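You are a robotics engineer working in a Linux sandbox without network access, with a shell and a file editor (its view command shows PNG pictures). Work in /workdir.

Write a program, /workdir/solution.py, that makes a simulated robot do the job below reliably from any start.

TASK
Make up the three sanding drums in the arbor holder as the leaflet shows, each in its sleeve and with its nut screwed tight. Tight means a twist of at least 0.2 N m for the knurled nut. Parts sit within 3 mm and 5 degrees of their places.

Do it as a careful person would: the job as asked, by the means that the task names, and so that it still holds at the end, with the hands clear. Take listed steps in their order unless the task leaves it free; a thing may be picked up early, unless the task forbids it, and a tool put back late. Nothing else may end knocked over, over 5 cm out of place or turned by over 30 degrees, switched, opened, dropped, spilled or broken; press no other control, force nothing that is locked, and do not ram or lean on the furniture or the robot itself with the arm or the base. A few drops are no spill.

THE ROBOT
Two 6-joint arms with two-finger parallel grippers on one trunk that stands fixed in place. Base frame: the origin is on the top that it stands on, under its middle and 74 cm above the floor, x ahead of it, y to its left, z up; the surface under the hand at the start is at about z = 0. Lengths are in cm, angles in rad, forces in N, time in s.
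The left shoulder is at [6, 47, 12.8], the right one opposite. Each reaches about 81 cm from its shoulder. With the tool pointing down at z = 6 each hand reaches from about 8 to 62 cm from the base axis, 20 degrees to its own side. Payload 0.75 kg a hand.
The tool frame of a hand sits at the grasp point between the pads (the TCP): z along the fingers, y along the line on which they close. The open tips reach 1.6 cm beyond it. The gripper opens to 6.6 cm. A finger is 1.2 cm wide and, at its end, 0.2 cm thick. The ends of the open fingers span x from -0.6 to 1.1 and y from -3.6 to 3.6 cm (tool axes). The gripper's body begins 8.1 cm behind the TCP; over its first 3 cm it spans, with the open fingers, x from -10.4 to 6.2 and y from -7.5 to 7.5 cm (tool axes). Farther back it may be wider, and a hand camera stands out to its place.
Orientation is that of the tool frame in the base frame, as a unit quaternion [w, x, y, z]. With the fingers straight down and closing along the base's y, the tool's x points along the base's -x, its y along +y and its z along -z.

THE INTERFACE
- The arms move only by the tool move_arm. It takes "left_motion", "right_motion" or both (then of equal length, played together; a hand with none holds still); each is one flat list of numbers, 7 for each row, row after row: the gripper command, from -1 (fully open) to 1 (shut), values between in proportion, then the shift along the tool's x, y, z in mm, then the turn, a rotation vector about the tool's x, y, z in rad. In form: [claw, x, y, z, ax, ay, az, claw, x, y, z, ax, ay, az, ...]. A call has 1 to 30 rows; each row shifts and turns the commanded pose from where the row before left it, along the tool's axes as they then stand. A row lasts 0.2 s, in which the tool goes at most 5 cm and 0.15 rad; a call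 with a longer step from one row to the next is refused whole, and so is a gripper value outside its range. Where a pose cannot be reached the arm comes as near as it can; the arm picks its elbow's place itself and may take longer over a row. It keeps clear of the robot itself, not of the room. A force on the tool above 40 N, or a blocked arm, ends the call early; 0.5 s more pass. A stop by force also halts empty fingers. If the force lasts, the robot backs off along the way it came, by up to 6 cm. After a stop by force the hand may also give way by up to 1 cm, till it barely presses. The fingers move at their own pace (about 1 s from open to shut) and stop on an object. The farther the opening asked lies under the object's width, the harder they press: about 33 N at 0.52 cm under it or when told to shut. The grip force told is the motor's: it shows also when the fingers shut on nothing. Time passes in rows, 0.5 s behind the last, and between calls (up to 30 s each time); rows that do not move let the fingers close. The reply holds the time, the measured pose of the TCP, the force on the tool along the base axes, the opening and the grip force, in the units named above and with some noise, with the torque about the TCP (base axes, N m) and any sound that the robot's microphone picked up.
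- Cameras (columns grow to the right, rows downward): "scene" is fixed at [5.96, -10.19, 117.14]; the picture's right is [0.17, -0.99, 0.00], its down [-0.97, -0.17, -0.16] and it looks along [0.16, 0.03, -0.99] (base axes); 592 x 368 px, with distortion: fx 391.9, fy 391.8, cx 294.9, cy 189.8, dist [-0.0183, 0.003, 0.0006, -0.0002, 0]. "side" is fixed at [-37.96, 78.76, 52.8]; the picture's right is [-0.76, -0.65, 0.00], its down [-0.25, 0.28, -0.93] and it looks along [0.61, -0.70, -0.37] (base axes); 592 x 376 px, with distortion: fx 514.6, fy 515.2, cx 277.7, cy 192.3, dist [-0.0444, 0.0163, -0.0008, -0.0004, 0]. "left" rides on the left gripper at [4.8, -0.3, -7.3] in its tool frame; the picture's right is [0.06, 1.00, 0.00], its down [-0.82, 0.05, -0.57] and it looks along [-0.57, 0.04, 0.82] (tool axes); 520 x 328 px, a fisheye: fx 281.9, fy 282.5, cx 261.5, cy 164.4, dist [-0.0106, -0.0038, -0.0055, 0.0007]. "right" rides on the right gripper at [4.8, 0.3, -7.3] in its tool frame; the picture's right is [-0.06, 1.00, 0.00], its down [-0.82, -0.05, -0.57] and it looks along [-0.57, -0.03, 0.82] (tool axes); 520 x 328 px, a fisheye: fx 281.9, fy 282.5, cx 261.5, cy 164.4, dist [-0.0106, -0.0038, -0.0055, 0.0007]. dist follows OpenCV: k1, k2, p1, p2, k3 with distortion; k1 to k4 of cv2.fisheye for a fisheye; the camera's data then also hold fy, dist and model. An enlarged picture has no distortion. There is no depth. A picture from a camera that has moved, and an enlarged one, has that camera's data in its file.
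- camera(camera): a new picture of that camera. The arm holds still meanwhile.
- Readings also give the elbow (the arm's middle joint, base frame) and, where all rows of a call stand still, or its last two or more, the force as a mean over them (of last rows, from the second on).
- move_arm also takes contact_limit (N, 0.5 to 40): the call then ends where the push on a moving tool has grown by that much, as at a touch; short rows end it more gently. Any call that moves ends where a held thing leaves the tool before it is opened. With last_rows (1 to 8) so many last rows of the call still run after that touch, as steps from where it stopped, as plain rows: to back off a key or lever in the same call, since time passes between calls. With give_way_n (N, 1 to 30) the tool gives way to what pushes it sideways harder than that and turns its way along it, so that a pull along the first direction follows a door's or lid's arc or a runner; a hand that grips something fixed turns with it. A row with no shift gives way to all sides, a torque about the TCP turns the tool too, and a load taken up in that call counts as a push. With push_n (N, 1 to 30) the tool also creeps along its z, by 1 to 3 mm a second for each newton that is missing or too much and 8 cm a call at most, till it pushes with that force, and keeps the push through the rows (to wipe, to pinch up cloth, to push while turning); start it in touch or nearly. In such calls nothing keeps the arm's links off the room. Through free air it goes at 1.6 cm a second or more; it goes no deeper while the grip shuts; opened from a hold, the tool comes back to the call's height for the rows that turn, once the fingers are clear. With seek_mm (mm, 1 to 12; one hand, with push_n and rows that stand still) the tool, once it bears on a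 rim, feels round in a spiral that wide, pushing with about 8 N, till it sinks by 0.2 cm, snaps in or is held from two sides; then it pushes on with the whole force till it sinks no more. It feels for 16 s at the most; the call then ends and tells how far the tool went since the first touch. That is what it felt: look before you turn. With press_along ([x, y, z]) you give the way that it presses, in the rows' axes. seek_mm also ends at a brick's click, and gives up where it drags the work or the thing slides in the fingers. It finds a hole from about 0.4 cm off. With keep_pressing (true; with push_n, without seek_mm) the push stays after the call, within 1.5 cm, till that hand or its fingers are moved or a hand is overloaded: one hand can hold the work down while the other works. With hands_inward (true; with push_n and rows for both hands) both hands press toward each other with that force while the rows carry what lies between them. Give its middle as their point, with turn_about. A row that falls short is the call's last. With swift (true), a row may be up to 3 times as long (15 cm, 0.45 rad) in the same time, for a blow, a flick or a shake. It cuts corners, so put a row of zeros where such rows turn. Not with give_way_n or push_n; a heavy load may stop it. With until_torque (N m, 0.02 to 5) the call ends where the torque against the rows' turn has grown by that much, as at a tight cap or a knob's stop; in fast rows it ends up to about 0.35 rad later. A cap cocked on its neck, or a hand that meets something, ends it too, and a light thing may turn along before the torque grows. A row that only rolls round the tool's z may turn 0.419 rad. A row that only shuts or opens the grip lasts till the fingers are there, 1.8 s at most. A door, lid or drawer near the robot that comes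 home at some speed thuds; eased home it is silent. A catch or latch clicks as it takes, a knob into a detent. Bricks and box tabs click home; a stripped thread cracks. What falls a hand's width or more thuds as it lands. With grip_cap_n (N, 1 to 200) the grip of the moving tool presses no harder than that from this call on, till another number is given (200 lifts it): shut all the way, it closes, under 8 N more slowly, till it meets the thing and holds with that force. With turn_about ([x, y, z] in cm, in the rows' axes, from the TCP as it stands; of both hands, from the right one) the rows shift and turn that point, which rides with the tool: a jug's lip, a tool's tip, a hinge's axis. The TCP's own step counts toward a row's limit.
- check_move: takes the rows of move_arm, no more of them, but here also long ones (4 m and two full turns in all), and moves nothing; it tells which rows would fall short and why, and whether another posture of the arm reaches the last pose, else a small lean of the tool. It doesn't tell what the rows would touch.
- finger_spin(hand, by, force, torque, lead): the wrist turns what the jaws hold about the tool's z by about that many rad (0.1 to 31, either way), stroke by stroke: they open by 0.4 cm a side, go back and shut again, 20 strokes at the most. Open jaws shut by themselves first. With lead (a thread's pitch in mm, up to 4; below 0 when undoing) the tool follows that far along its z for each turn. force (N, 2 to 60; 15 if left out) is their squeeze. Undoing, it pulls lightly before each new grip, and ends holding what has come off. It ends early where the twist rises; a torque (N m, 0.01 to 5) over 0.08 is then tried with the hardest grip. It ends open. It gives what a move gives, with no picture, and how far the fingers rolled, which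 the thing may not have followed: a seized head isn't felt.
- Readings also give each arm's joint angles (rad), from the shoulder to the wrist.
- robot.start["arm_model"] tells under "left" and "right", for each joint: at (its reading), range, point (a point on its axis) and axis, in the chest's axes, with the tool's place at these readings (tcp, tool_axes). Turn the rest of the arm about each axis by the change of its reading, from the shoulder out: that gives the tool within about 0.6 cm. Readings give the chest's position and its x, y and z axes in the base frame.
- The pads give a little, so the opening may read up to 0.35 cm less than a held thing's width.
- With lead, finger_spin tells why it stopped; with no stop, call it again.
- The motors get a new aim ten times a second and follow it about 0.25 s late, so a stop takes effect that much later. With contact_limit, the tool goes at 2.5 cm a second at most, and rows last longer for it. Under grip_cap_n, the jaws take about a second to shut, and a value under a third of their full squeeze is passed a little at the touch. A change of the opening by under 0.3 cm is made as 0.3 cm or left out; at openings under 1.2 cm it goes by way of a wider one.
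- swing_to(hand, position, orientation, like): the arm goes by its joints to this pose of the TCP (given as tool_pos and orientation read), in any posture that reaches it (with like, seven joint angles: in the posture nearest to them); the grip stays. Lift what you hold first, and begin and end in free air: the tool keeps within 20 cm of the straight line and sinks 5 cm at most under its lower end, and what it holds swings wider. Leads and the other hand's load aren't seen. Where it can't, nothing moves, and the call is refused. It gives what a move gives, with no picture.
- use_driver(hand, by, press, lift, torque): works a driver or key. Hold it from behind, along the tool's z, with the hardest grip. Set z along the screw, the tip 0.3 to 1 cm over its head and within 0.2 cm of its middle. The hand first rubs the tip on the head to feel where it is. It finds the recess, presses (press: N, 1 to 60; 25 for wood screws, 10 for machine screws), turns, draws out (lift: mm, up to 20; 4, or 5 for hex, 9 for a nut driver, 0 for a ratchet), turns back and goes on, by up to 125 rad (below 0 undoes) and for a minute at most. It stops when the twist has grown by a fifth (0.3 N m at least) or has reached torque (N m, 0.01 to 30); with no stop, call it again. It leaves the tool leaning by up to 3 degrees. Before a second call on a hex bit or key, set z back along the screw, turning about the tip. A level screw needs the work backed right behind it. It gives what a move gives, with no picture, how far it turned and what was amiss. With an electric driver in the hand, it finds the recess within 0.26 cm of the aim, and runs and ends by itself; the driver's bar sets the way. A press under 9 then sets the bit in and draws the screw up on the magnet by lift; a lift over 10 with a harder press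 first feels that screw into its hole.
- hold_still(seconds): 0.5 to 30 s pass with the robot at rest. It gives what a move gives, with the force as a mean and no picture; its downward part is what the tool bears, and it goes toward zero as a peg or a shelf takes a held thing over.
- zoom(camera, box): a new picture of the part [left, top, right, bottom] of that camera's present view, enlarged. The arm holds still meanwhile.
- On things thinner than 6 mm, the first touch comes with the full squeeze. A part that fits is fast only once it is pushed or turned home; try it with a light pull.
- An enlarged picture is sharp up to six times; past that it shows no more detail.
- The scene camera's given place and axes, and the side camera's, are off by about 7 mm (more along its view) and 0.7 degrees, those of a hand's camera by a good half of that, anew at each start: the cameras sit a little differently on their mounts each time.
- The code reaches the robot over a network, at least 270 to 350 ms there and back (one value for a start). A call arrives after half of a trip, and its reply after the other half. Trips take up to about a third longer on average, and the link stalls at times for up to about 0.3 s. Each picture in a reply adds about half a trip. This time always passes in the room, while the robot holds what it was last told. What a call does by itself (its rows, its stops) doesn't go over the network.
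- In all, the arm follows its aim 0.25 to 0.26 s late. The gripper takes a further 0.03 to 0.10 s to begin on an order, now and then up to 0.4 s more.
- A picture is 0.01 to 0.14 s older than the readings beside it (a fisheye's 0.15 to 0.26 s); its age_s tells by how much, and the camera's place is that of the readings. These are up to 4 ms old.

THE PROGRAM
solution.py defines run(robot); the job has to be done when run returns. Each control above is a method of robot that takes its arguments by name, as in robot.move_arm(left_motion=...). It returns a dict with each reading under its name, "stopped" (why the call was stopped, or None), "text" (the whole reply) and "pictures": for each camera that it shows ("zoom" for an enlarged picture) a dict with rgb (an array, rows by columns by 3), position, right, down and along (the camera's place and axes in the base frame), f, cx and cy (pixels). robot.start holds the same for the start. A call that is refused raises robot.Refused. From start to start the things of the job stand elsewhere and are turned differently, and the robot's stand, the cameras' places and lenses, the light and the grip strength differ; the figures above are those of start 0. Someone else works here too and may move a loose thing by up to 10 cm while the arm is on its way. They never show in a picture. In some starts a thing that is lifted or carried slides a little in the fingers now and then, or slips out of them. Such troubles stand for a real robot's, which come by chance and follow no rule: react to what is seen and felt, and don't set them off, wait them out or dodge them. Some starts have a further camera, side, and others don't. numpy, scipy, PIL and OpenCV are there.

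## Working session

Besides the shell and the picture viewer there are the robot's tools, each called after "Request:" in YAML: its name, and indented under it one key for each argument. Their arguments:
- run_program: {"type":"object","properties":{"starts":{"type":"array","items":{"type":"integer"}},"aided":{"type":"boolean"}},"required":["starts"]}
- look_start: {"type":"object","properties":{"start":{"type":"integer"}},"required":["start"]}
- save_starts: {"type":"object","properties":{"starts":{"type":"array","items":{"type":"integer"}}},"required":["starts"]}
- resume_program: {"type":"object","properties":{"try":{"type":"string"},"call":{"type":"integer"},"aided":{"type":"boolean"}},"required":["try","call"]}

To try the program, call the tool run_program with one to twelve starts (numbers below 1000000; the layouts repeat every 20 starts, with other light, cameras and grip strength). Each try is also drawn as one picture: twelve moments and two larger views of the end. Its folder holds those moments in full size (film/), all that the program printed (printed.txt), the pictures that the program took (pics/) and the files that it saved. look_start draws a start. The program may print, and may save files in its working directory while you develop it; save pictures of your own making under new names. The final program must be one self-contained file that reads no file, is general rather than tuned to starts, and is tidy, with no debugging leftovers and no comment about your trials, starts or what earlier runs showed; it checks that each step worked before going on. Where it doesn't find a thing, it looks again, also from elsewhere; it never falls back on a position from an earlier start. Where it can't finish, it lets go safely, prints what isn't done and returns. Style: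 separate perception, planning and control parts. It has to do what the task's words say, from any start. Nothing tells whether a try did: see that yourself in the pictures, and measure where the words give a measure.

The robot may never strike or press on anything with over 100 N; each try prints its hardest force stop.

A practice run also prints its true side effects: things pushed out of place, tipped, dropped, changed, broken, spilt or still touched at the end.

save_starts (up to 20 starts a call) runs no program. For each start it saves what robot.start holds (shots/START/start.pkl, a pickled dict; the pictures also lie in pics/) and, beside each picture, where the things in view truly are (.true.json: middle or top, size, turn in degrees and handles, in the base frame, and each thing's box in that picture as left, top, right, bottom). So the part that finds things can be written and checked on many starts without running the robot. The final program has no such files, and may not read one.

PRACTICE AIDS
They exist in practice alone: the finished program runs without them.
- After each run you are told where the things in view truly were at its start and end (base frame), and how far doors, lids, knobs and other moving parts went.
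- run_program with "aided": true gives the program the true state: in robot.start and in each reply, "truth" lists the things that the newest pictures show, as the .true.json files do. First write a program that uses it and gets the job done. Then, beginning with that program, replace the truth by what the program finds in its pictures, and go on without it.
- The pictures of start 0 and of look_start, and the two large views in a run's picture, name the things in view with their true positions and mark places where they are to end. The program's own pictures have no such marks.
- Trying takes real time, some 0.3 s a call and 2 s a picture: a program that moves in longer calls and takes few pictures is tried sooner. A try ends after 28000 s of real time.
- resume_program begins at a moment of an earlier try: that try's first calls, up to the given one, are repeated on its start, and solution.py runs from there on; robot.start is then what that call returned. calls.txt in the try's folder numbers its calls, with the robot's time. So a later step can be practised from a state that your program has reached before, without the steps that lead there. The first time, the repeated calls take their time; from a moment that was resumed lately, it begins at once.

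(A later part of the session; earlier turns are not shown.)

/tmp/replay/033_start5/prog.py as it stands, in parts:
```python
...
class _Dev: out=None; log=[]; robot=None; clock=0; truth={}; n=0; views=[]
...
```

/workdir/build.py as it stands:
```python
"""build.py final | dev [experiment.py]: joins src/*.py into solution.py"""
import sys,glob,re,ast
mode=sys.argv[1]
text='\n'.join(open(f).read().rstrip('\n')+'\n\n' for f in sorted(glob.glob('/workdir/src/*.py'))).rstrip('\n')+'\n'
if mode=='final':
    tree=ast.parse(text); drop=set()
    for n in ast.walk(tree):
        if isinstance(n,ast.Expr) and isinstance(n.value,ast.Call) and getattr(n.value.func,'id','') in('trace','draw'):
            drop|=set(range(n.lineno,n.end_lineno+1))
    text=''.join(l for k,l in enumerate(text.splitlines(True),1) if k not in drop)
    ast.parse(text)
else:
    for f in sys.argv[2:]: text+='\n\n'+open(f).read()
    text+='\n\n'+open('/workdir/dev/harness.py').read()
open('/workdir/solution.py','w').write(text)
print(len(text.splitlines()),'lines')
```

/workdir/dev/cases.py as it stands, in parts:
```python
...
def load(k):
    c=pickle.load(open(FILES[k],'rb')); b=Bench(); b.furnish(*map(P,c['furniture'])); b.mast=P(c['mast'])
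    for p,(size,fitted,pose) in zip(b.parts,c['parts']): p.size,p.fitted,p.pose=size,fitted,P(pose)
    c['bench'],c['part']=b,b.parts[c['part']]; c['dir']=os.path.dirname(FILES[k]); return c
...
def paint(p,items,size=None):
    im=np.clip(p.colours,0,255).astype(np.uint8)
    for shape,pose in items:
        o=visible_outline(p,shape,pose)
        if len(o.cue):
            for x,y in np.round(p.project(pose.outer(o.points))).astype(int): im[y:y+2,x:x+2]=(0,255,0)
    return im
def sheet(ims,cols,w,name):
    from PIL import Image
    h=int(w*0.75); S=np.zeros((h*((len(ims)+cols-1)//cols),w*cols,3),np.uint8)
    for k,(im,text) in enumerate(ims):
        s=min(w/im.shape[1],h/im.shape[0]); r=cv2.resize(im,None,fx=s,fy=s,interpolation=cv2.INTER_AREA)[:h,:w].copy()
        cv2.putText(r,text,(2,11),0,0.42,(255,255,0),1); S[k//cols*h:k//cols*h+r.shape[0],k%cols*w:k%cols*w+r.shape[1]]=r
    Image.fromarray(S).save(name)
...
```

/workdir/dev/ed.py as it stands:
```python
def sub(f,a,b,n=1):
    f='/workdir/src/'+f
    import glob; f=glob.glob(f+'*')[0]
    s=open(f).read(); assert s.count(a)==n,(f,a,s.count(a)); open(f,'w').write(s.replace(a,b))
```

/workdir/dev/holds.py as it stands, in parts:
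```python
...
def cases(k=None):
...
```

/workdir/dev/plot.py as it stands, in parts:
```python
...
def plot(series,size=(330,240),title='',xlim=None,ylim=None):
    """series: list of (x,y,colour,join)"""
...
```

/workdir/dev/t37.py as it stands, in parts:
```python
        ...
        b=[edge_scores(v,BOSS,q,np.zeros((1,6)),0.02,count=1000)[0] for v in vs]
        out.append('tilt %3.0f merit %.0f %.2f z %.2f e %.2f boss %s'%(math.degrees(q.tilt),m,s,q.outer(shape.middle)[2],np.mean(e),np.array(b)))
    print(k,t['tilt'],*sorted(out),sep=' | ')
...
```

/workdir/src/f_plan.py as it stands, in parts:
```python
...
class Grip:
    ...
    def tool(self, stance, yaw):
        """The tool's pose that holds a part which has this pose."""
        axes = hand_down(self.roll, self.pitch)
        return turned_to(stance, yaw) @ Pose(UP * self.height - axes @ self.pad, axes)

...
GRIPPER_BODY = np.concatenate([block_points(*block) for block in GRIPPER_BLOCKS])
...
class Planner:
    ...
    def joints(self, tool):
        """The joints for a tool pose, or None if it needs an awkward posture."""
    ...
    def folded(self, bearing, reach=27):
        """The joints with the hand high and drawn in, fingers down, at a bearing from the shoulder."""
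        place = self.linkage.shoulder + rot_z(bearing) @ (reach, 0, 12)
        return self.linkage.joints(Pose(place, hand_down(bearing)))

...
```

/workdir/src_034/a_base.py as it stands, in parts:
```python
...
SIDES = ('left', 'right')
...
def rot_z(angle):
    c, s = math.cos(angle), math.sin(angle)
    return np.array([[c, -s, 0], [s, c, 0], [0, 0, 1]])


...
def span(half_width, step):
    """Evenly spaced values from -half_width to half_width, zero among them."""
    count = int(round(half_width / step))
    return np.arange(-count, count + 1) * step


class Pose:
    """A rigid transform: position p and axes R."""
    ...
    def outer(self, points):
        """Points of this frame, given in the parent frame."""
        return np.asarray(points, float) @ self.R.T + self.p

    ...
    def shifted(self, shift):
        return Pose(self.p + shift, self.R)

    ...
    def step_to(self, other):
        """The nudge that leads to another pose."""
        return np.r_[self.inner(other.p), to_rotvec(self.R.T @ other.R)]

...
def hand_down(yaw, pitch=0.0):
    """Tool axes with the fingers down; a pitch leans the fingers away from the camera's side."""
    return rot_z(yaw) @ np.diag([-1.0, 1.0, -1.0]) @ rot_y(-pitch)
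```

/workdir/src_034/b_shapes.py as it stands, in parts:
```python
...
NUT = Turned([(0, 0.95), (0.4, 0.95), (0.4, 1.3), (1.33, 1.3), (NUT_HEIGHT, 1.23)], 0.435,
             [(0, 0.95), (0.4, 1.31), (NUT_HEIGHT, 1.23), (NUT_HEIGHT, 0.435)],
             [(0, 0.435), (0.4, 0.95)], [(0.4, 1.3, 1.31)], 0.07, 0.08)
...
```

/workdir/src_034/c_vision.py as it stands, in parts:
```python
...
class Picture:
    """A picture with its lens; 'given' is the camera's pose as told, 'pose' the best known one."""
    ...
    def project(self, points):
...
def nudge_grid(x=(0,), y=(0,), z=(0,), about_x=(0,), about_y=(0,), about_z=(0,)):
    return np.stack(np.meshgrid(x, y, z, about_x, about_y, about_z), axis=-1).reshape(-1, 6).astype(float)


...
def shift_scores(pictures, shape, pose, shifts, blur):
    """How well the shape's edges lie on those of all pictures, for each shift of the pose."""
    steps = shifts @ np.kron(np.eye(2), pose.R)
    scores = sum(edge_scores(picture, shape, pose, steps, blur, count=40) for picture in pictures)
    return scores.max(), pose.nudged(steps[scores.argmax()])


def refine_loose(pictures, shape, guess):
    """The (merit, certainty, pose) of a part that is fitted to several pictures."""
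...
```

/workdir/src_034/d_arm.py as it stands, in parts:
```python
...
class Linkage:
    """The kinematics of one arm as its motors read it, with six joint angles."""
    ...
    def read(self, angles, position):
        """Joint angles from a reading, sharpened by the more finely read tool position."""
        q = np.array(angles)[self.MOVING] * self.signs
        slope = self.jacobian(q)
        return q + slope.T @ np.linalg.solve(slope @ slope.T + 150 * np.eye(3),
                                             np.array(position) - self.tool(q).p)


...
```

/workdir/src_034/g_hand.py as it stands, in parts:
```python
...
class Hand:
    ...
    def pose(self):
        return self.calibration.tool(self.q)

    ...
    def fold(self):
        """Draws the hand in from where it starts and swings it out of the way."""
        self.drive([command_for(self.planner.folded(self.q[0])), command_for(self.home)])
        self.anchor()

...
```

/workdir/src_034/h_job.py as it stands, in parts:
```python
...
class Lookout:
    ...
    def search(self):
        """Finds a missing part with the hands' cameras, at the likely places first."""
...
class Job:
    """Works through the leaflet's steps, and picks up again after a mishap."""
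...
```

View /tmp/m.png

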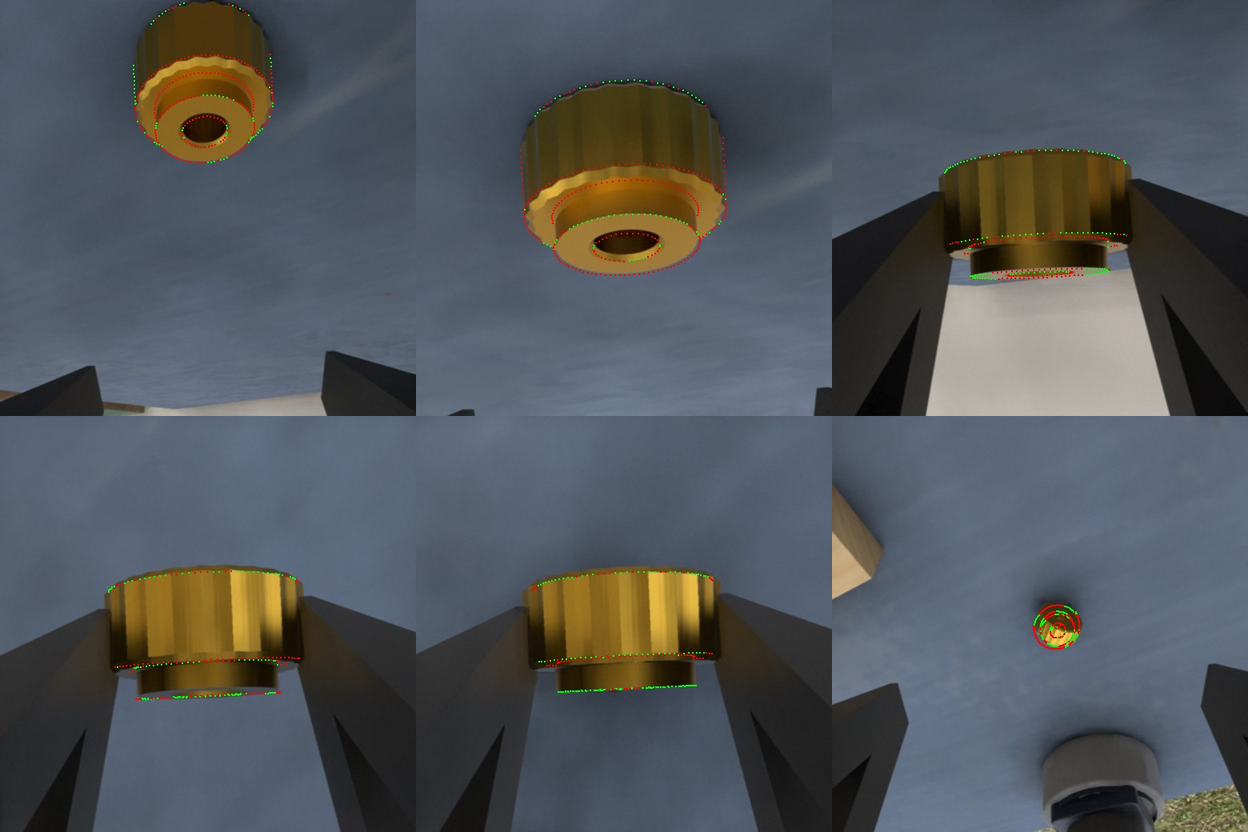

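```bash
cd /workdir && cat dev/replay.py; cat dev/load.py | head -50; cat dev/t32.py | head -60; cat dev/p6.py
```

```text
"""replay.py RUN N [extra.py]: runs src offline against a logged run for N calls"""
import sys,os,subprocess,glob,tempfile
run,n=sys.argv[1],int(sys.argv[2])
text='\n'.join(open(f).read() for f in sorted(glob.glob('/workdir/'+os.environ.get('SRC','src')+'/*.py')))
text+="\nRESUME=(%r,%d)\n"%(run,n)
for f in sys.argv[3:]: text+='\n'+open(f).read()
text+='\n'+open('/workdir/dev/harness.py').read()
W='/tmp/replay/'+run; os.makedirs(W,exist_ok=True); os.chdir(W); open('prog.py','w').write(text)
sys.path.insert(0,W); import prog
class Fake:
    start=None
    class Refused(Exception): pass
    def __getattr__(s,k): raise SystemError('live call '+k)
prog.run(Fake())
import glob,sys,pickle
from PIL import Image
sys.path.insert(0,'/workdir'); from mont import mont
def trace(*a,**k): pass
for _f in sorted(glob.glob('/workdir/src/*.py')): exec(compile(open(_f).read(),_f,'exec'))
np.set_printoptions(precision=2,suppress=True,linewidth=180)
def overlay(pic,items,sc=1,crop=None):
    im=cv2.resize(np.clip(pic.colours,0,255).astype(np.uint8),None,fx=sc,fy=sc,interpolation=cv2.INTER_CUBIC)
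    for shape,pose in items:
        o=visible_outline(pic,shape,pose)
        if not len(o.cue): continue
        e,n,f=match_edges(pic,pose,o,2); px=pic.project(pose.outer(o.points)); f&=np.linalg.norm(e-px,axis=1)<1.0
        for p,k in zip(px,f):
            x,y=((p+.5)*sc).astype(int); im[y:y+2,x:x+2]=(0,255,0) if k else (255,0,0)
    im=Image.fromarray(im)
    return im.crop(crop) if crop else im
def picture_files(d,log):
    fs=sorted((f for f in glob.glob(d+'/pics/*.png') if not f.split('/')[-1].startswith('000_')),key=lambda f:int(f.split('/')[-1].split('_')[0]))
    want=[(k+1,c) for k,e in enumerate(log) for c,p in e[3].get('pictures',{}).items() if 'file' not in p]
    old={(k+1,c):p['file'] for k,e in enumerate(log) for c,p in e[3].get('pictures',{}).items() if 'file' in p}
    return {**old,**dict(zip(want,fs[len(fs)-len(want):]))}
class Run:
    def __init__(s,name):
        s.dir=sorted(glob.glob(f'/workdir/runs/{name}'))[-1]; s.start,s.log=pickle.load(open(s.dir+'/log.pkl','rb'))
        try: s.views=pickle.load(open(s.dir+'/views.pkl','rb'))
        except FileNotFoundError: s.views=[]
        s.files=picture_files(s.dir,s.log)
    def shot(s,call,cam=None):
        ps=s.log[call-1][3]['pictures']; cam=cam or list(ps)[0]
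        return dict(ps[cam],rgb=np.array(Image.open(s.files[call,cam]).convert('RGB')))
    def pic(s,v):
        p=Picture(s.shot(v['call'],v['cam'])); p.pose=Pose(*v['pose']); p.items=[Pose(*i[2]) for i in v['items']]; p.name=v['name']; p.call=v['call']
        p.dims=[i[:2] for i in v['items']]
        if v['tool']:
            p.tool=Pose(*v['tool']); p.gap=v['gaps'][s.log[v['call']-1][2]['camera']]
            p.screens=[(Hull(finger_points(p.gap,k,FINGER[:4])),p.tool) for k in (-1,1)]
        return p
    def pics(s,*names): return [s.pic(v) for v in s.views if v['name'] in names]
exec(open('/workdir/dev/cases.py').read())
cv2.setNumThreads(1)
ks=eval(sys.argv[1]); res={}
for k in ks:
    if k>=len(FILES): break
    c=load(k); t=c['truth']
    if not t or len(c['views'])<2: continue
    vs=views(c); part=c['part']; t0=time.process_time()
    s,pose=locate_loose(vs,part.shape,c['target']+offset(c))
    m=pose.outer(part.shape.middle); tilt=math.degrees(pose.tilt); tt=t['tilt']
    if part.kind=='sleeve': tilt,tt=min(tilt,180-tilt),min(tt,180-tt)
    bad=abs(tilt-tt)>6 or abs(m[2]-t['centre'][2])>0.5 or np.linalg.norm((m-t['centre']-offset(c))[:2])>1
    print(k,part.kind,'%.2f'%s,'tilt %.0f/%d'%(tilt,tt),'d',m-t['centre']-offset(c),'%.0fs'%(time.process_time()-t0),'BAD'*bool(bad),flush=True)
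    pickle.dump((s,pose.p,pose.R),open('/tmp/loose_%d.pkl'%k,'wb'))
_way=Planner.way
def way(self,start,goal,gap,without=(),load=None):
    r=_way(self,start,goal,gap,without,load)
    if r is None and self.bench.mast.p.any():
        T=self.calibration.tool
        room=lambda q:self.room(T(q),gap,without,load)
        print('NO WAY at call',len(_Dev.log),'start',T(start).p,start,room(start),'goal',T(goal).p,goal,room(goal),'mast',self.bench.mast.p)
        for z in (13,22):
            w=[start,self.lifted(start,z),self.lifted(goal,z),goal]
            for a,b in zip(w,w[1:]): print(z,np.array([room(q) for q in np.linspace(a,b,12)]))
        w=[self.lifted(start,20),self.folded(start[0]),self.folded(goal[0]),self.lifted(goal,20)]
        for a,b in zip(w,w[1:]): print('f',np.array([room(q) for q in np.linspace(a,b,12)]))
        raise SystemError
    return r
Planner.way=way
```

```bash
cd /workdir && cat > dev/p8.py <<'E'
_ll=locate_loose
def locate_loose(pictures,shape,place,levels):
    r=_ll(pictures,shape,place,levels)
    if len(_Dev.log)>840:
        import pickle
        pickle.dump(([dict(p.__dict__,grains={},screens=[],pose=(p.pose.p,p.pose.R),given=None,tool=(p.tool.p,p.tool.R)) for p in pictures],place,levels,_Dev.gaps),open('/tmp/nutcase.pkl','wb'))
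        raise SystemError
    return r
E
time python3 dev/replay.py 034_start61 850 dev/p8.py; tail -3 /tmp/replay/034_start61/out.txt; cat dev/cases.py | head -50; sed -n 1,222p src/b_shapes.py
```

```text
^^^^^^^^^^^^^^^^
  File "/tmp/replay/034_start61/prog.py", line 2382, in locate_loose
    raise SystemError
SystemError

SystemError

[849 1353s] END real 254.507 cpu 254.243
import sys,os,glob,pickle,time
SRC=os.environ.get('SRC','src')
exec('\n'.join(open(f).read() for f in sorted(glob.glob('/workdir/'+SRC+'/*.py'))))
np.set_printoptions(precision=2,suppress=True,linewidth=200)
def trace(*a):
    if os.environ.get('V'): print(*a)
def draw(*a): pass
def P(t): return None if t is None else Pose(*t)
def pic(d):
    p=Picture(d['shot']); p.pose=P(d['pose']); p.tool=P(d['tool']); return p
FILES=sorted(glob.glob('/workdir/runs/032*/case*.pkl'),key=lambda f:(int(f.split('start')[1].split('/')[0]),f))
def load(k):
    c=pickle.load(open(FILES[k],'rb')); b=Bench(); b.furnish(*map(P,c['furniture'])); b.mast=P(c['mast'])
    for p,(size,fitted,pose) in zip(b.parts,c['parts']): p.size,p.fitted,p.pose=size,fitted,P(pose)
    c['bench'],c['part']=b,b.parts[c['part']]; c['dir']=os.path.dirname(FILES[k]); return c
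def views(c):
    out=[]
    for v in c['views']:
        p=pic(v); p.screens=[(Hull(finger_points(v['gap'],s,FINGER[:4])),p.tool) for s in (-1,1)]
        p.screens+=[(s,q) for s,q in c['bench'].solids() if s is not LEAFLET and s not in MAST and np.linalg.norm(q.p-p.pose.p)<45]; out.append(p)
    return out
def paint(p,items,size=None):
    im=np.clip(p.colours,0,255).astype(np.uint8)
    for shape,pose in items:
        o=visible_outline(p,shape,pose)
        if len(o.cue):
            for x,y in np.round(p.project(pose.outer(o.points))).astype(int): im[y:y+2,x:x+2]=(0,255,0)
    return im
def sheet(ims,cols,w,name):
    from PIL import Image
    h=int(w*0.75); S=np.zeros((h*((len(ims)+cols-1)//cols),w*cols,3),np.uint8)
    for k,(im,text) in enumerate(ims):
        s=min(w/im.shape[1],h/im.shape[0]); r=cv2.resize(im,None,fx=s,fy=s,interpolation=cv2.INTER_AREA)[:h,:w].copy()
        cv2.putText(r,text,(2,11),0,0.42,(255,255,0),1); S[k//cols*h:k//cols*h+r.shape[0],k%cols*w:k%cols*w+r.shape[1]]=r
    Image.fromarray(S).save(name)
def offset(c):
    start,log=pickle.load(open(c['dir']+'/log.pkl','rb'))
    ts=[np.array(t['centre'][:2]) for t in start['truth'] if t['name'].split()[-1] in ('drum','sleeve','nut')]
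    d=[min((p.pose.p[:2]-t for t in ts),key=np.linalg.norm) for p in c['bench'].parts if p.pose and not p.fitted and p.kind!='arbor']
    return np.r_[np.median([x for x in d if np.linalg.norm(x)<2.5] or [(0,0)],axis=0),0]
# ======================================================================================
# Shapes of the things
# ======================================================================================

ANY_EDGE, WOOD_EDGE, HOLE_EDGE = range(3)


@dataclass
class Outline:
    """Sample points on the edges of a shape, with the way along and out of each edge."""
    points: np.ndarray
    along: np.ndarray
    outward: np.ndarray
    cue: np.ndarray
    group: np.ndarray

    def __getitem__(self, keep):
        return Outline(self.points[keep], self.along[keep], self.outward[keep], self.cue[keep],
                       self.group[keep])


def join(outlines):
    """One outline from several; each keeps a group number of its own."""
    return Outline(*(np.concatenate([getattr(o, name) for o in outlines])
                     for name in ('points', 'along', 'outward', 'cue')),
                   np.concatenate([np.full(len(o.cue), k) for k, o in enumerate(outlines)]))


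def line_edge(start, end, outward, spacing, cue=ANY_EDGE, trim=0.0):
    start, end = np.array(start, float), np.array(end, float)
    count = max(2, int(np.linalg.norm(end - start) / spacing))
    share = trim + (1 - 2 * trim) * (np.arange(count) + 0.5) / count
    return Outline(start + share[:, None] * (end - start), np.tile(unit(end - start), (count, 1)),
                   np.tile(np.array(outward, float), (count, 1)), np.full(count, cue),
                   np.zeros(count, int))


def ring_edge(radius, height, spacing, cue=ANY_EDGE):
    count = max(16, int(2 * math.pi * radius / spacing))
    angle = np.arange(count) * 2 * math.pi / count
    out = np.c_[np.cos(angle), np.sin(angle), np.zeros(count)]
    return Outline(out * radius + UP * height, np.cross(UP, out), out, np.full(count, cue),
                   np.zeros(count, int))


def hexagon(apothem, height, turn=0.0):
    """Corners of a hexagon; unturned, a corner lies on the x axis."""
    angle = turn + np.arange(7) * math.pi / 3
    radius = apothem / math.cos(math.pi / 6)
    return np.c_[radius * np.cos(angle), radius * np.sin(angle), np.full(7, height)]


class Block:
    """A wooden block, perhaps with hexagonal holes in its top."""

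    def __init__(self, low, high, holes=(), apothem=0.0):
        self.low, self.high = np.array(low, float), np.array(high, float)
        self.holes, self.apothem = holes, apothem
        self.spacing = 0.25
        self.hides = Hull(np.array(list(itertools.product(*zip(low, high))))).hides

    def outline(self, eye):
        edges = []
        for axis, sides in itertools.product(range(3), itertools.product((0, 1), repeat=2)):
            start, outward, facing = self.low.copy(), np.zeros(3), []
            for other, side in zip([k for k in range(3) if k != axis], sides):
                start[other] = (self.low, self.high)[side][other]
                outward[other] = 2 * side - 1
                facing.append((eye[other] - start[other]) * outward[other] > 0)
            if facing[0] != facing[1]:
                end = start.copy()
                end[axis] = self.high[axis]
                edges.append(line_edge(start, end, outward, self.spacing, WOOD_EDGE))
        for y in self.holes:
            corners = hexagon(self.apothem, 0.0)
            for a, b in zip(corners[:-1], corners[1:]):
                centre = np.array([0, y, self.high[2]])
                edges.append(line_edge(centre + a, centre + b, a + b, 0.2, HOLE_EDGE, 0.15))
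        return join(edges)

    def distance(self, points):
        beyond = np.maximum(self.low - points, points - self.high)
        return np.linalg.norm(np.maximum(beyond, 0), axis=-1) + np.minimum(beyond.max(-1), 0)


class Turned:
    """A solid of revolution about z, with its foot at z = 0.

    profile: (height, radius) from the foot up; bore: the radius of a hole through it;
    rings: the (height, radius) of edges that show; under: of those that show from below alone;
    walls: (from, to, radius) of outlines that show; roughness: how wavy its edges are.
    """

    def __init__(self, profile, bore=-1.0, rings=(), under=(), walls=(), spacing=0.1, roughness=0.0):
        self.heights, self.radii = np.array(profile, float).T
        self.bore, self.rings, self.under, self.walls = bore, rings, under, walls
        self.spacing, self.roughness = spacing, roughness
        self.height, self.radius = self.heights[-1], self.radii.max()
        self.middle = UP * self.height / 2
        self.surface = np.array([rot_z(k * math.pi / 4) @ (r, 0, z) for k in range(8) for z, r in profile])

    def resting(self, tilt):
        """The pose in which it rests on z = 0 at a tilt, with its middle over the origin."""
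        pose = Pose(R=rot_y(tilt)) @ Pose(-self.middle)
        return pose.raised(-pose.outer(self.surface)[:, 2].min())

    def lying(self):
        return min((self.resting(math.pi / 2 + slope) for slope in span(0.15, 0.005)),
                   key=lambda pose: pose.outer(self.middle)[2])

    def outline(self, eye):
        rings = [*self.rings, *(ring for ring in self.under if eye[2] < ring[0])]
        outline = join([ring_edge(radius, height, self.spacing) for height, radius in rings] + self.straight_edges(eye))
        return outline[~self.hides(eye, outline.points)]

    def straight_edges(self, eye):
        edges, bearing, away = [], math.atan2(eye[1], eye[0]), math.hypot(eye[0], eye[1])
        for (low, high, radius), side in itertools.product(self.walls, (-1, 1)):
            if away > radius * 1.05:
                out = rot_z(bearing + side * math.acos(radius / away))[:, 0]
                edges.append(line_edge(out * radius + UP * low, out * radius + UP * high, out,
                                       self.spacing))
        return edges

    def hides(self, eye, points, margin=-0.02):
        """Which of the points lie behind the solid, seen from the eye."""
        way = unit(eye - points)
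        middle = np.maximum(np.sum((self.middle - points) * way, axis=1), 0)
        extent = math.hypot(self.height / 2, self.radius) + max(0.3, margin)
        near = np.linalg.norm(points + middle[:, None] * way - self.middle, axis=1) < extent + margin
        if near.any():
            first, last = np.maximum(middle[near, None] - extent, 0.05), middle[near, None] + extent
            travel = first + np.linspace(0, 1, 90) ** 1.5 * (last - first)
            probes = points[near, None] + travel[..., None] * way[near, None]
            z, r = probes[..., 2], np.hypot(probes[..., 0], probes[..., 1])
            near[near.copy()] = np.any((z > -margin) & (z < self.height + margin) & (r > self.bore - margin)
                                       & (r < np.interp(z, self.heights, self.radii) + margin), axis=1)
        return near

    def distance(self, points):
        radial = np.hypot(points[..., 0], points[..., 1]) - self.radius
        axial = np.maximum(-points[..., 2], points[..., 2] - self.height)
        return (np.hypot(np.maximum(radial, 0), np.maximum(axial, 0))
                + np.minimum(np.maximum(radial, axial), 0))


class Squashed:
    """A soft turned part, pressed oval along its y to this share of its width."""

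    def __init__(self, shape, share):
        self.shape, self.height, self.roughness = shape, shape.height, shape.roughness
        self.scale = np.array([1.0, share, 1.0])

    def outline(self, eye):
        outline = self.shape.outline(eye / self.scale)
        outline.points *= self.scale
        outline.along *= self.scale
        return outline


class Shank:
    """The hexagonal foot of an arbor, which alone shows how the arbor is turned."""

    @staticmethod
    def outline(eye):
        corners, edges = hexagon(SHANK_APOTHEM, SHANK_BEVEL), []
        normals = unit((corners[:-1] + corners[1:]) * (1, 1, 0))
        facing = normals @ eye > SHANK_APOTHEM
        for k, corner in enumerate(corners[:-1]):
            if facing[k] or facing[k - 1]:
                edges.append(line_edge(corner, corner + UP * (SHANK - SHANK_BEVEL), corner * (1, 1, 0), 0.06))
            if facing[k]:
                edges.append(line_edge(corner, corners[k + 1], normals[k], 0.025, trim=0.1))
        outline = join(edges)
        return outline[~ARBOR.hides(eye, outline.points, 0.03)]


class Hull:
    """The convex hull of some points."""

    def __init__(self, points):
        faces = ConvexHull(points).equations
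        self.normals, self.offsets = faces[:, :3], faces[:, 3]

    def hides(self, eye, points, margin):
        start = points @ self.normals.T + self.offsets - margin
        change = (eye - points) @ self.normals.T
        crossing = -start / np.where(np.abs(change) < 1e-9, 1e-9, change)
        entry = np.where(change < 0, crossing, 0).max(axis=1)
        return np.maximum(entry, 0) < np.where(change >= 0, crossing, 1).min(axis=1)


KINDS = ('arbor', 'drum', 'sleeve', 'nut')
SIZES = ('small', 'medium', 'large')
HOLDER_TOP = 3.16
HOLES = dict(zip(SIZES, (9.5, 0.0, -9.5)))
HOLDER = Block((-5.1, -14, 0.06), (3.9, 14, HOLDER_TOP), tuple(HOLES.values()), 0.522)
LUGS = Block((-1.8, -16.2, 0), (0.6, 16.2, 0.4))
RACK = Block((-1.8, -8, 0), (1.8, 8, 2.8))
RACK_SLOTS = [Pose((0, y, 0.4)) for y in (5.5, 0.0, -5.5)]
LEAFLET = Block((0, -21, 0), (8, 21, 29.8))
LEAFLET_LEAN = 0.47

SHANK, SHANK_APOTHEM, SHANK_BEVEL = 2.4, 0.5, 0.2
COLLAR_TOP, ARBOR_HEIGHT, SHAFT_RADIUS = 2.7, 9.2, 0.4
DRUM_HEIGHT, FLANGE, SLEEVE_HEIGHT, NUT_HEIGHT = 5.3, 0.2, 5.0, 1.4
DRUM_RADII = dict(zip(SIZES, (1.25, 1.9, 2.5)))


def drum_shape(radius):
    flange, shoulder, top, bore = radius + 0.245, DRUM_HEIGHT - 0.3, radius - 0.2, 0.44
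    return Turned([(0, flange), (FLANGE, flange), (FLANGE, radius), (shoulder, radius), (DRUM_HEIGHT, top)], bore,
                  [(FLANGE, flange), (FLANGE, radius), (shoulder, radius), (DRUM_HEIGHT, top), (DRUM_HEIGHT, bore)],
                  [(0, flange), (0, bore)], [(FLANGE, shoulder, radius)], 0.1)


def sleeve_shape(radius):
    inner, outer = radius + 0.04, radius + 0.247
    return Turned([(0, outer), (SLEEVE_HEIGHT, outer)], inner,
                  [(0, outer), (SLEEVE_HEIGHT, outer), (SLEEVE_HEIGHT, inner)],
                  [(0, inner)], [(0, SLEEVE_HEIGHT, outer)], 0.12)

real	4m15.588s
user	4m12.911s
sys	0m1.511s
```

```bash
cd /workdir && cat > dev/t40.py <<'E'
exec(open('/workdir/dev/cases.py').read())
ps,place,levels,gaps=pickle.load(open('/tmp/nutcase.pkl','rb'))
pics=[]
for d in ps:
    p=Picture.__new__(Picture); p.__dict__.update(d); p.pose=Pose(*d['pose']); p.tool=Pose(*d['tool']); pics.append(p)
print(place,levels)
shape=NUT
shifts = nudge_grid(x=span(2.7, 0.3), y=span(2.7, 0.3), z=span(0.8, 0.4))
guesses = sorted((shift_scores(pics, shape, stance.shifted((*place[:2], height)), shifts, 0.2)
                      for stance in all_ways_up(shape) for height in levels), key=lambda guess: -guess[0])
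for k,(s,g) in enumerate(guesses):
    if k<10 or (abs(g.tilt-1.57)<0.2 and k<150):
        r=refine_loose(pics,shape,g) if k<10 or abs(g.tilt-1.57)<0.1 else None
        print(k,'%.2f'%s,g.outer(shape.middle),'%.0f'%math.degrees(g.tilt),g.R[:,2], r and ('%.0f %.2f'%r[:2], r[2].outer(shape.middle),math.degrees(r[2].tilt)))
g=[g for s,g in guesses if abs(g.tilt-1.57)<0.1][0]; r=refine_loose(pics,shape,g)
ims=[]
for items in ([],[(shape,r[2])]):
  for p in pics:
    c=p.project(r[2].outer(shape.middle)).astype(int); ims.append((paint(p,items)[c[1]-45:c[1]+45,c[0]-60:c[0]+60],''))
sheet(ims,3,400,'/tmp/m.png')
E
python3 dev/t40.py | head -50
```

```text
[16.16 -2.61  2.  ] [0.5]
0 0.81 [16.16 -2.91  0.68] 20 [ 0.19 -0.28  0.94] ('218 0.43', array([16.37, -3.  ,  0.83]), 8.753150038225675)
1 0.80 [16.16 -2.91  0.78] 30 [ 0.25 -0.43  0.87] ('213 0.42', array([16.35, -3.  ,  0.84]), 21.408098206542512)
2 0.78 [16.16 -2.91  0.78] 30 [ 0.38 -0.32  0.87] ('228 0.44', array([16.38, -3.  ,  0.91]), 18.171566075521824)
3 0.77 [16.16 -2.91  0.68] 20 [ 0.04 -0.34  0.94] ('181 0.38', array([16.36, -3.08,  1.03]), 19.38953303367284)
4 0.77 [16.16 -2.91  0.78] 30 [ 0.09 -0.49  0.87] ('167 0.37', array([16.35, -3.05,  0.96]), 26.08726244979479)
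5 0.76 [16.16 -2.91  0.68] 20 [ 0.3  -0.16  0.94] ('215 0.42', array([16.37, -3.  ,  0.86]), 11.453314550528194)
6 0.75 [16.16 -3.21  0.95] 10 [ 0.09 -0.15  0.98] ('179 0.38', array([16.33, -3.19,  1.19]), 10.208083550464202)
7 0.75 [16.16 -3.21  1.08] 20 [0.34 0.   0.94] ('175 0.37', array([16.35, -3.27,  1.27]), 13.478433474017015)
8 0.75 [16.16 -3.21  0.95] 10 [-0.09  0.15  0.98] ('194 0.39', array([16.1 , -3.14,  0.98]), 6.682942055287934)
9 0.75 [16.16 -2.91  0.8 ] 0 [0. 0. 1.] ('169 0.36', array([16.31, -2.99,  0.99]), 13.813066254434116)
50 0.70 [16.16 -3.21  1.43] 80 [ 0.75 -0.63  0.17] None
57 0.70 [16.16 -2.91  1.03] 80 [ 0.63 -0.75  0.17] None
66 0.69 [16.16 -2.91  1.4 ] 90 [ 0.66 -0.75  0.  ] ('662 0.84', array([16.14, -2.95,  1.28]), 90.11457275103416)
106 0.63 [16.16 -2.91  1.4 ] 90 [ 0.78 -0.63  0.  ] ('680 0.84', array([16.14, -2.95,  1.28]), 90.0036821571655)
119 0.61 [16.16 -3.21  1.43] 80 [ 0.85 -0.49  0.17] None
133 0.59 [16.16 -2.91  1.03] 80 [ 0.49 -0.85  0.17] None
141 0.58 [15.86 -2.91  1.09] 100 [ 0.75 -0.63 -0.17] None
149 0.57 [16.16 -2.91  1.49] 100 [ 0.63 -0.75 -0.17] None
```

View /tmp/m.png

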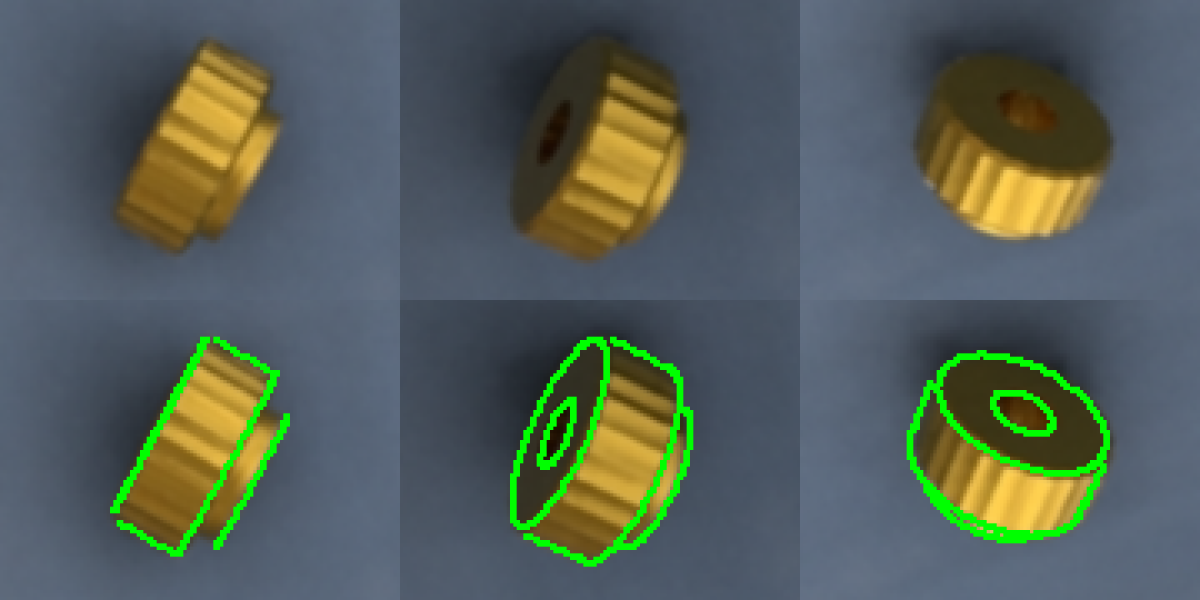

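```bash
cd /workdir && PYTHONPATH=dev python3 - <<'E'
from ed import sub
sub('c_','''    best = max((refine_loose(pictures, shape, guess) for _, guess in guesses[:24]), key=lambda found: found[0])
''','''    starts, taken = [], Counter()
    for rank, (_, guess) in enumerate(guesses):
        taken[round(guess.tilt, 1)] += 1
        if rank < 20 or taken[round(guess.tilt, 1)] <= 2:
            starts.append(guess)
    best = max((refine_loose(pictures, shape, start) for start in starts), key=lambda found: found[0])
''')
sub('a_','from contextlib','from collections import Counter\nfrom contextlib')
E
sed -n 236,382p src/b_shapes.py
cat > dev/x15.py <<'E'
def run(robot):
    import pickle
    job=Job(robot); rng=np.random.default_rng(0); data=[]
    for h in job.hands.values(): h.fold()
    for n in range(1800):
        h=job.hands['right' if n%3 else 'left']; s=np.sign(h.linkage.shoulder[1])
        while True:
            near=n%2
            r=rng.uniform(8,26) if near else rng.uniform(20,60); b=-s*(rng.uniform(-0.6,2.2) if near else rng.uniform(1.0,2.3))
            z=rng.choice([rng.uniform(0.8,6),rng.uniform(1,25)])
            tool=Pose(h.linkage.shoulder*(1,1,0)+rot_z(b)@(r,0,z),hand_down(b+rng.uniform(-2.7,2.7),rng.choice([0,rng.uniform(-0.7,0.9)])))
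            q=h.planner.joints(tool)
            if q is not None: break
        mid=h.planner.folded(-s*min(-s*q[0],1.3),30); mid[5]=q[5]
        qs=list(np.linspace(h.aim,mid,9))+list(np.linspace(mid,q,23))[1:]
        ps=[h.linkage.tool(x) for x in qs]
        rows=[[-1 if n%5<2 else -0.2,*(a.step_to(c)*[10,10,10,1,1,1])] for a,c in zip(ps,ps[1:])]
        try: t=robot._r.check_move(**{h.side+'_motion':np.ravel(rows).tolist()})['text']
        except robot.Refused as e: t='REFUSED %s'%e
        data.append((h.side,np.array(qs[1:]),rows[0][0],t))
    pickle.dump(data,open('checks.pkl','wb'))
E
python3 build.py dev dev/x15.py
```

```text
LEAD_IN = {'arbor': SHANK, 'drum': ARBOR_HEIGHT - COLLAR_TOP, 'sleeve': DRUM_HEIGHT - FLANGE, 'nut': 0.48}
THREAD_START, THREAD_LEAD = 0.72, 0.125
SEAT_PLAY = 0.25

MAST = (Turned([(0, 5.2), (5, 5.2)]), Turned([(0, 4.2), (70, 4.2)]))
ARM_BASE = Turned([(0, 10), (9, 10)])

# The gripper in its tool frame.  A finger, by sections: z, x from, x to, inner face, outer face.
FULL_GAP, FINGERTIPS = 6.6, (0.28, 0, 1.2)
FINGER = np.array([(1.6, -0.2, 0.8, 0, 0.2), (0, -0.5, 1.1, 0.08, 0.9), (-1.5, -0.8, 1.5, 0.16, 1.6),
                   (-4, -1.6, 2.3, 0.35, 2.8), (-6.4, -2.6, 2.6, 0.8, 2.8), (-8.1, -2.6, 2.6, 0.8, 2.8)])
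GRIPPER_BLOCKS = [((-2.6, -7.5, -11.5), (2.6, 7.5, -8.1)), ((-10.4, -2.8, -15.5), (-2.6, 2.8, -9)),
                  ((2.6, -1.6, -10.5), (6.2, 1.6, -7)), ((-3.5, -3.5, -23), (3.5, 3.5, -11.5))]


def finger_points(gap, side, sections=FINGER):
    return np.array([(x, side * (gap / 2 + y), z) for z, x0, x1, y0, y1 in sections
                     for x in (x0, x1) for y in (y0, y1)])


def block_points(low, high, spacing=1.8):
    """Points all over the faces of a box."""
    ticks = [np.linspace(a, b, int((b - a) / spacing) + 2) for a, b in zip(low, high)]
    points = np.stack(np.meshgrid(*ticks), axis=-1).reshape(-1, 3)
    return points[np.any(np.isclose(points, low) | np.isclose(points, high), axis=1)]


@dataclass(eq=False)
class Part:
    """A part of the sets; the pose is that of the middle of its foot, or None while it is missing."""
    kind: str
    size: str
    shape: Turned
    pose: Pose = None
    fitted: bool = False
    tight: bool = False
    last_places: tuple = ()
    mishaps: list = field(default_factory=list)

    def __str__(self):
        return f'{self.size} {self.kind}'.strip()

    @property
    def fallen(self):
        return self.pose is not None and self.pose.tilt > 0.5

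    def lose(self, *places):
        self.pose, self.last_places, self.fitted = None, places, False
        if self.kind in ('arbor', 'nut'):
            self.size = ''


@dataclass
class Berth:
    """A place for a part: its pose there, how deep it goes in or on, and the set that it then belongs to."""
    pose: Pose
    depth: float = 0.0
    size: str = ''

    def height_of(self, pose):
        return pose.p[2] - self.pose.p[2]

    def has(self, pose):
        """Whether a part at this pose is in the berth."""
        return np.linalg.norm(self.pose.inner(pose.p)[:2]) < 0.5 and -1.0 < self.height_of(pose) < SEAT_PLAY + 0.1


class Bench:
    """What is known to stand on the table."""

    def __init__(self):
        self.furniture, self.mast, self.slots = {}, Pose(), []
        self.parts = [part for size in SIZES for part in (
            Part('arbor', '', ARBOR), Part('drum', size, DRUMS[size]),
            Part('sleeve', size, SLEEVES[size]), Part('nut', '', NUT))]

    @property
    def holder(self):
        return self.furniture[HOLDER]

    def furnish(self, holder, rack, leaflet):
        """Takes in the furniture; the arbors are expected in the rack."""
        self.furniture = {HOLDER: holder, LUGS: holder, RACK: rack, LEAFLET: leaflet}
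        self.slots = [Berth(rack @ slot, SHANK) for slot in RACK_SLOTS]
        for arbor, slot in zip([part for part in self.parts if part.kind == 'arbor'], self.slots):
            arbor.pose = slot.pose

    def note(self, part, pose):
        """Takes in where a part was seen; one that is on its seat is fitted."""
        for berth in self.berths(part):
            if berth.has(pose) and berth.size:
                part.size, part.fitted, part.mishaps = berth.size, True, []
            elif berth.has(pose):
                berth.pose = Pose(pose.p)
        part.pose = pose

    def missing(self):
        return [part for part in self.parts if part.pose is None]

    def blocks(self):
        return [(block, self.furniture[block]) for block in (HOLDER, RACK)]

    def solids(self, without=()):
        return (list(self.furniture.items()) + [(shape, self.mast) for shape in MAST]
                + [(part.shape, part.pose) for part in self.parts if part.pose and part not in without])

    def clearance(self, points, without=()):
        """How far points are from all that stands on the table."""
        return np.min([shape.distance(pose.inner(points)) for shape, pose in self.solids(without)], axis=0)

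    def levels(self, place):
        """About how high a part may rest near a place: on the table, on a block, or on top of a set."""
        blocks = [2.6 for block, pose in self.blocks() if block.distance(pose.inner(place)) < 6]
        tops = [part.pose.p[2] + DRUM_HEIGHT for part in self.parts
                if part.fitted and part.kind == 'drum' and np.linalg.norm((part.pose.p - place)[:2]) < 3]
        return [0.5, *blocks[:1], *tops]

    def depth_of(self, part):
        """How far a part must be lifted to come out of, or off, what it stands in or on."""
        heights = np.arange(0, 9, 0.1)
        return heights[np.argmax(self.clearance(part.pose.p + heights[:, None] * UP, [part]) > 0)]

    def stack(self, size):
        return {part.kind: part for part in self.parts if part.fitted and part.size == size}

    def lacking(self, kind):
        """The sizes whose sets still lack this kind of part."""
        return [size for size in SIZES if kind not in self.stack(size)]

    def seat(self, kind, size):
        """Where a part of the set of this size belongs."""
        if kind == 'arbor':
            return self.holder @ Pose((0, HOLES[size], HOLDER_TOP - SHANK))
        height = {'drum': 0.0, 'sleeve': FLANGE, 'nut': DRUM_HEIGHT}[kind]
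        return self.stack(size)['arbor'].pose @ Pose(UP * (COLLAR_TOP + height))

    def berth(self, kind, size):
        return Berth(self.seat(kind, size).raised(THREAD_START if kind == 'nut' else 0.0), LEAD_IN[kind], size)

    def free_slots(self, part):
        return [slot for slot in self.slots
                if part.kind == 'arbor' and self.clearance(slot.pose.p + UP * 6, [part]) > 1]

    def berths(self, part):
        """All places off the table that are ready for a part."""
        return self.free_slots(part) + [self.berth(part.kind, size) for size in SIZES if part.size in ('', size)
                                        and len(self.stack(size)) == KINDS.index(part.kind)]
2468 lines
```

Request:
run_program:
  starts: [53]

```text
start 53: the program ran to its end; ended at 720 s after 1804 calls; force stops 0; side effects: none; picture: runs/035_start53/film.png
truly, at the start (base frame, cm): arbor middle [25.5, 12.0, 5.0], turned -90.0 degrees; small rubber drum middle [20.9, 24.0, 2.7], turned -102.0 degrees; small sanding sleeve middle [49.7, -18.2, 2.5], turned 103.0 degrees; arbor middle [25.5, 6.5, 5.0], turned -73.0 degrees; medium rubber drum middle [48.6, 10.9, 2.7], turned -107.0 degrees; medium sanding sleeve middle [51.6, -27.1, 2.5], turned 139.0 degrees; arbor middle [25.5, 1.0, 5.0], turned -56.0 degrees; large rubber drum middle [24.2, -10.6, 2.7], turned -31.0 degrees; large sanding sleeve middle [40.3, -27.2, 2.5], turned -101.0 degrees; knurled nut middle [48.8, -6.8, 0.7], turned -92.0 degrees; knurled nut middle [25.5, -32.5, 0.7], turned 76.0 degrees; knurled nut middle [19.1, -36.8, 0.7], turned -146.0 degrees; leaflet middle [65.1, 0.0, 13.3], turned -87.0 degrees
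truly, at the end (base frame, cm): arbor middle [25.5, 12.0, 5.0], turned -90.0 degrees; small rubber drum middle [20.9, 24.0, 2.7], turned -102.0 degrees; small sanding sleeve middle [49.7, -18.2, 2.5], turned 103.0 degrees; arbor middle [25.5, 6.5, 5.0], turned -73.0 degrees; medium rubber drum middle [48.6, 10.9, 2.7], turned -107.0 degrees; medium sanding sleeve middle [51.6, -27.1, 2.5], turned 139.0 degrees; arbor middle [25.5, 1.0, 5.0], turned -56.0 degrees; large rubber drum middle [24.2, -10.6, 2.7], turned -31.0 degrees; large sanding sleeve middle [40.3, -27.2, 2.5], turned -101.0 degrees; knurled nut middle [48.8, -6.8, 0.7], turned -92.0 degrees; knurled nut middle [25.5, -32.5, 0.7], turned 76.0 degrees; knurled nut middle [19.1, -36.8, 0.7], turned -146.0 degrees; locker door middle [32.0, -96.2, 3.7], turned -93.0 degrees; locker door middle [13.0, -96.2, 3.7], turned -88.0 degrees
```

```bash
cd /workdir && python3 - <<'E'
import pickle,collections,re
D=pickle.load(open('runs/035_start53/checks.pkl','rb'))
print(len(D))
c=collections.Counter(re.sub(r'[-\d.]+','#',d[3])[:130] for d in D)
for k,v in c.most_common(12): print(v,k)
print([d[3] for d in D if 'body' in d[3]][0])
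E
```

```text
1800
1384 every row is in reach
39 right hand would fall short: row # (row #: the arm would meet the robot's body; short by # cm and # rad; no clear posture reaches 
36 right hand would fall short: row #, #, # (row #: the arm would meet the robot's body; short by # cm and # rad; no clear posture re
29 right hand would fall short: row #, #, #, #, #, #, #, #, #, # (row #: the arm would meet the robot's body; short by # cm and # rad
28 left hand would fall short: row # (row #: the arm would meet the robot's body; short by # cm and # rad; no clear posture reaches t
26 right hand would fall short: row #, #, #, #, #, #, #, #, #, #, #, # (row #: the arm would meet the robot's body; short by # cm and
24 right hand would fall short: row #, # (row #: the arm would meet the robot's body; short by # cm and # rad; no clear posture reach
23 left hand would fall short: row #, # (row #: the arm would meet the robot's body; short by # cm and # rad; no clear posture reache
19 right hand would fall short: row #, #, #, #, #, #, #, #, #, #, # (row #: the arm would meet the robot's body; short by # cm and # 
18 left hand would fall short: row #, #, # (row #: the arm would meet the robot's body; short by # cm and # rad; no clear posture rea
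15 left hand would fall short: row #, #, #, #, #, #, #, #, #, #, # (row #: the arm would meet the robot's body; short by # cm and # r
13 left hand would fall short: row #, #, #, #, #, #, #, #, #, #, #, # (row #: the arm would meet the robot's body; short by # cm and 
right hand would fall short: row 21, 22, 23, 24, 25, 26, 27, 28, 29, 30 (row 21: the arm would meet the robot's body; short by 1.4 cm and 0.017 rad; no clear posture reaches the last pose from here; it does with the tool turned by [0.157, -0.209, 0.0] rad about the base axes)
```

```bash
cd /workdir && cat > dev/t41.py <<'E'
exec(open('/workdir/dev/cases.py').read())
import re
D=pickle.load(open('runs/035_start53/checks.pkl','rb'))
start,_=pickle.load(open('runs/035_start53/log.pkl','rb'))
L={s:Linkage(start,s) for s in SIDES}
X=[]
for side,qs,claw,t in D:
    m=re.search(r'row (\d+)',t)
    if 'short' in t and 'body' not in t: print(t[:200]); continue
    k=int(m.group(1))-1 if 'short' in t else len(qs)
    for j in range(max(9,k-3),min(k+1,len(qs))): X.append((side,qs[j],claw,j==k))
pickle.dump(X,open('/tmp/X.pkl','wb'))
print(len(X),sum(x[3] for x in X))
import matplotlib; matplotlib.use('Agg'); import matplotlib.pyplot as plt
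fig,ax=plt.subplots(2,3,figsize=(15,9))
for side,q,claw,bad in sorted(X,key=lambda x:x[3]):
    T=L[side].tool(q); s=1 if side=='left' else -1; p=T.p*(1,s,1); sh=L[side].shoulder*(1,s,1)
    c='r' if bad else 'g'; r=np.linalg.norm((p-sh)[:2])
    ax[0,0].plot(p[0],p[1],c+'.',ms=2)
    if r<24 and p[1]>25:
        w=(T.outer((0,0,-L[side].hand))-L[side].shoulder)
        ax[0,1].plot(r,p[2],c+'.',ms=2); ax[0,2].plot(r,q[5],c+'.',ms=2); ax[1,0].plot(np.linalg.norm(w[:2]),w[2],c+'.',ms=2)
        P=T.outer(GRIPPER_BODY)-L[side].shoulder*(1,1,0); d=np.hypot(P[:,0],P[:,1]); k=d.argmin()
        ax[1,1].plot(d[k],P[k,2],c+'.',ms=2); ax[1,2].plot(q[2],q[4],c+'.',ms=2)
plt.tight_layout(); plt.savefig('/tmp/m.png',dpi=80)
E
python3 dev/t41.py | tail
```

```text
5816 416Traceback (most recent call last):
  File "/workdir/dev/t41.py", line 14, in <module>
    import matplotlib; matplotlib.use('Agg'); import matplotlib.pyplot as plt
    ^^^^^^^^^^^^^^^^^
ModuleNotFoundError: No module named 'matplotlib'
```

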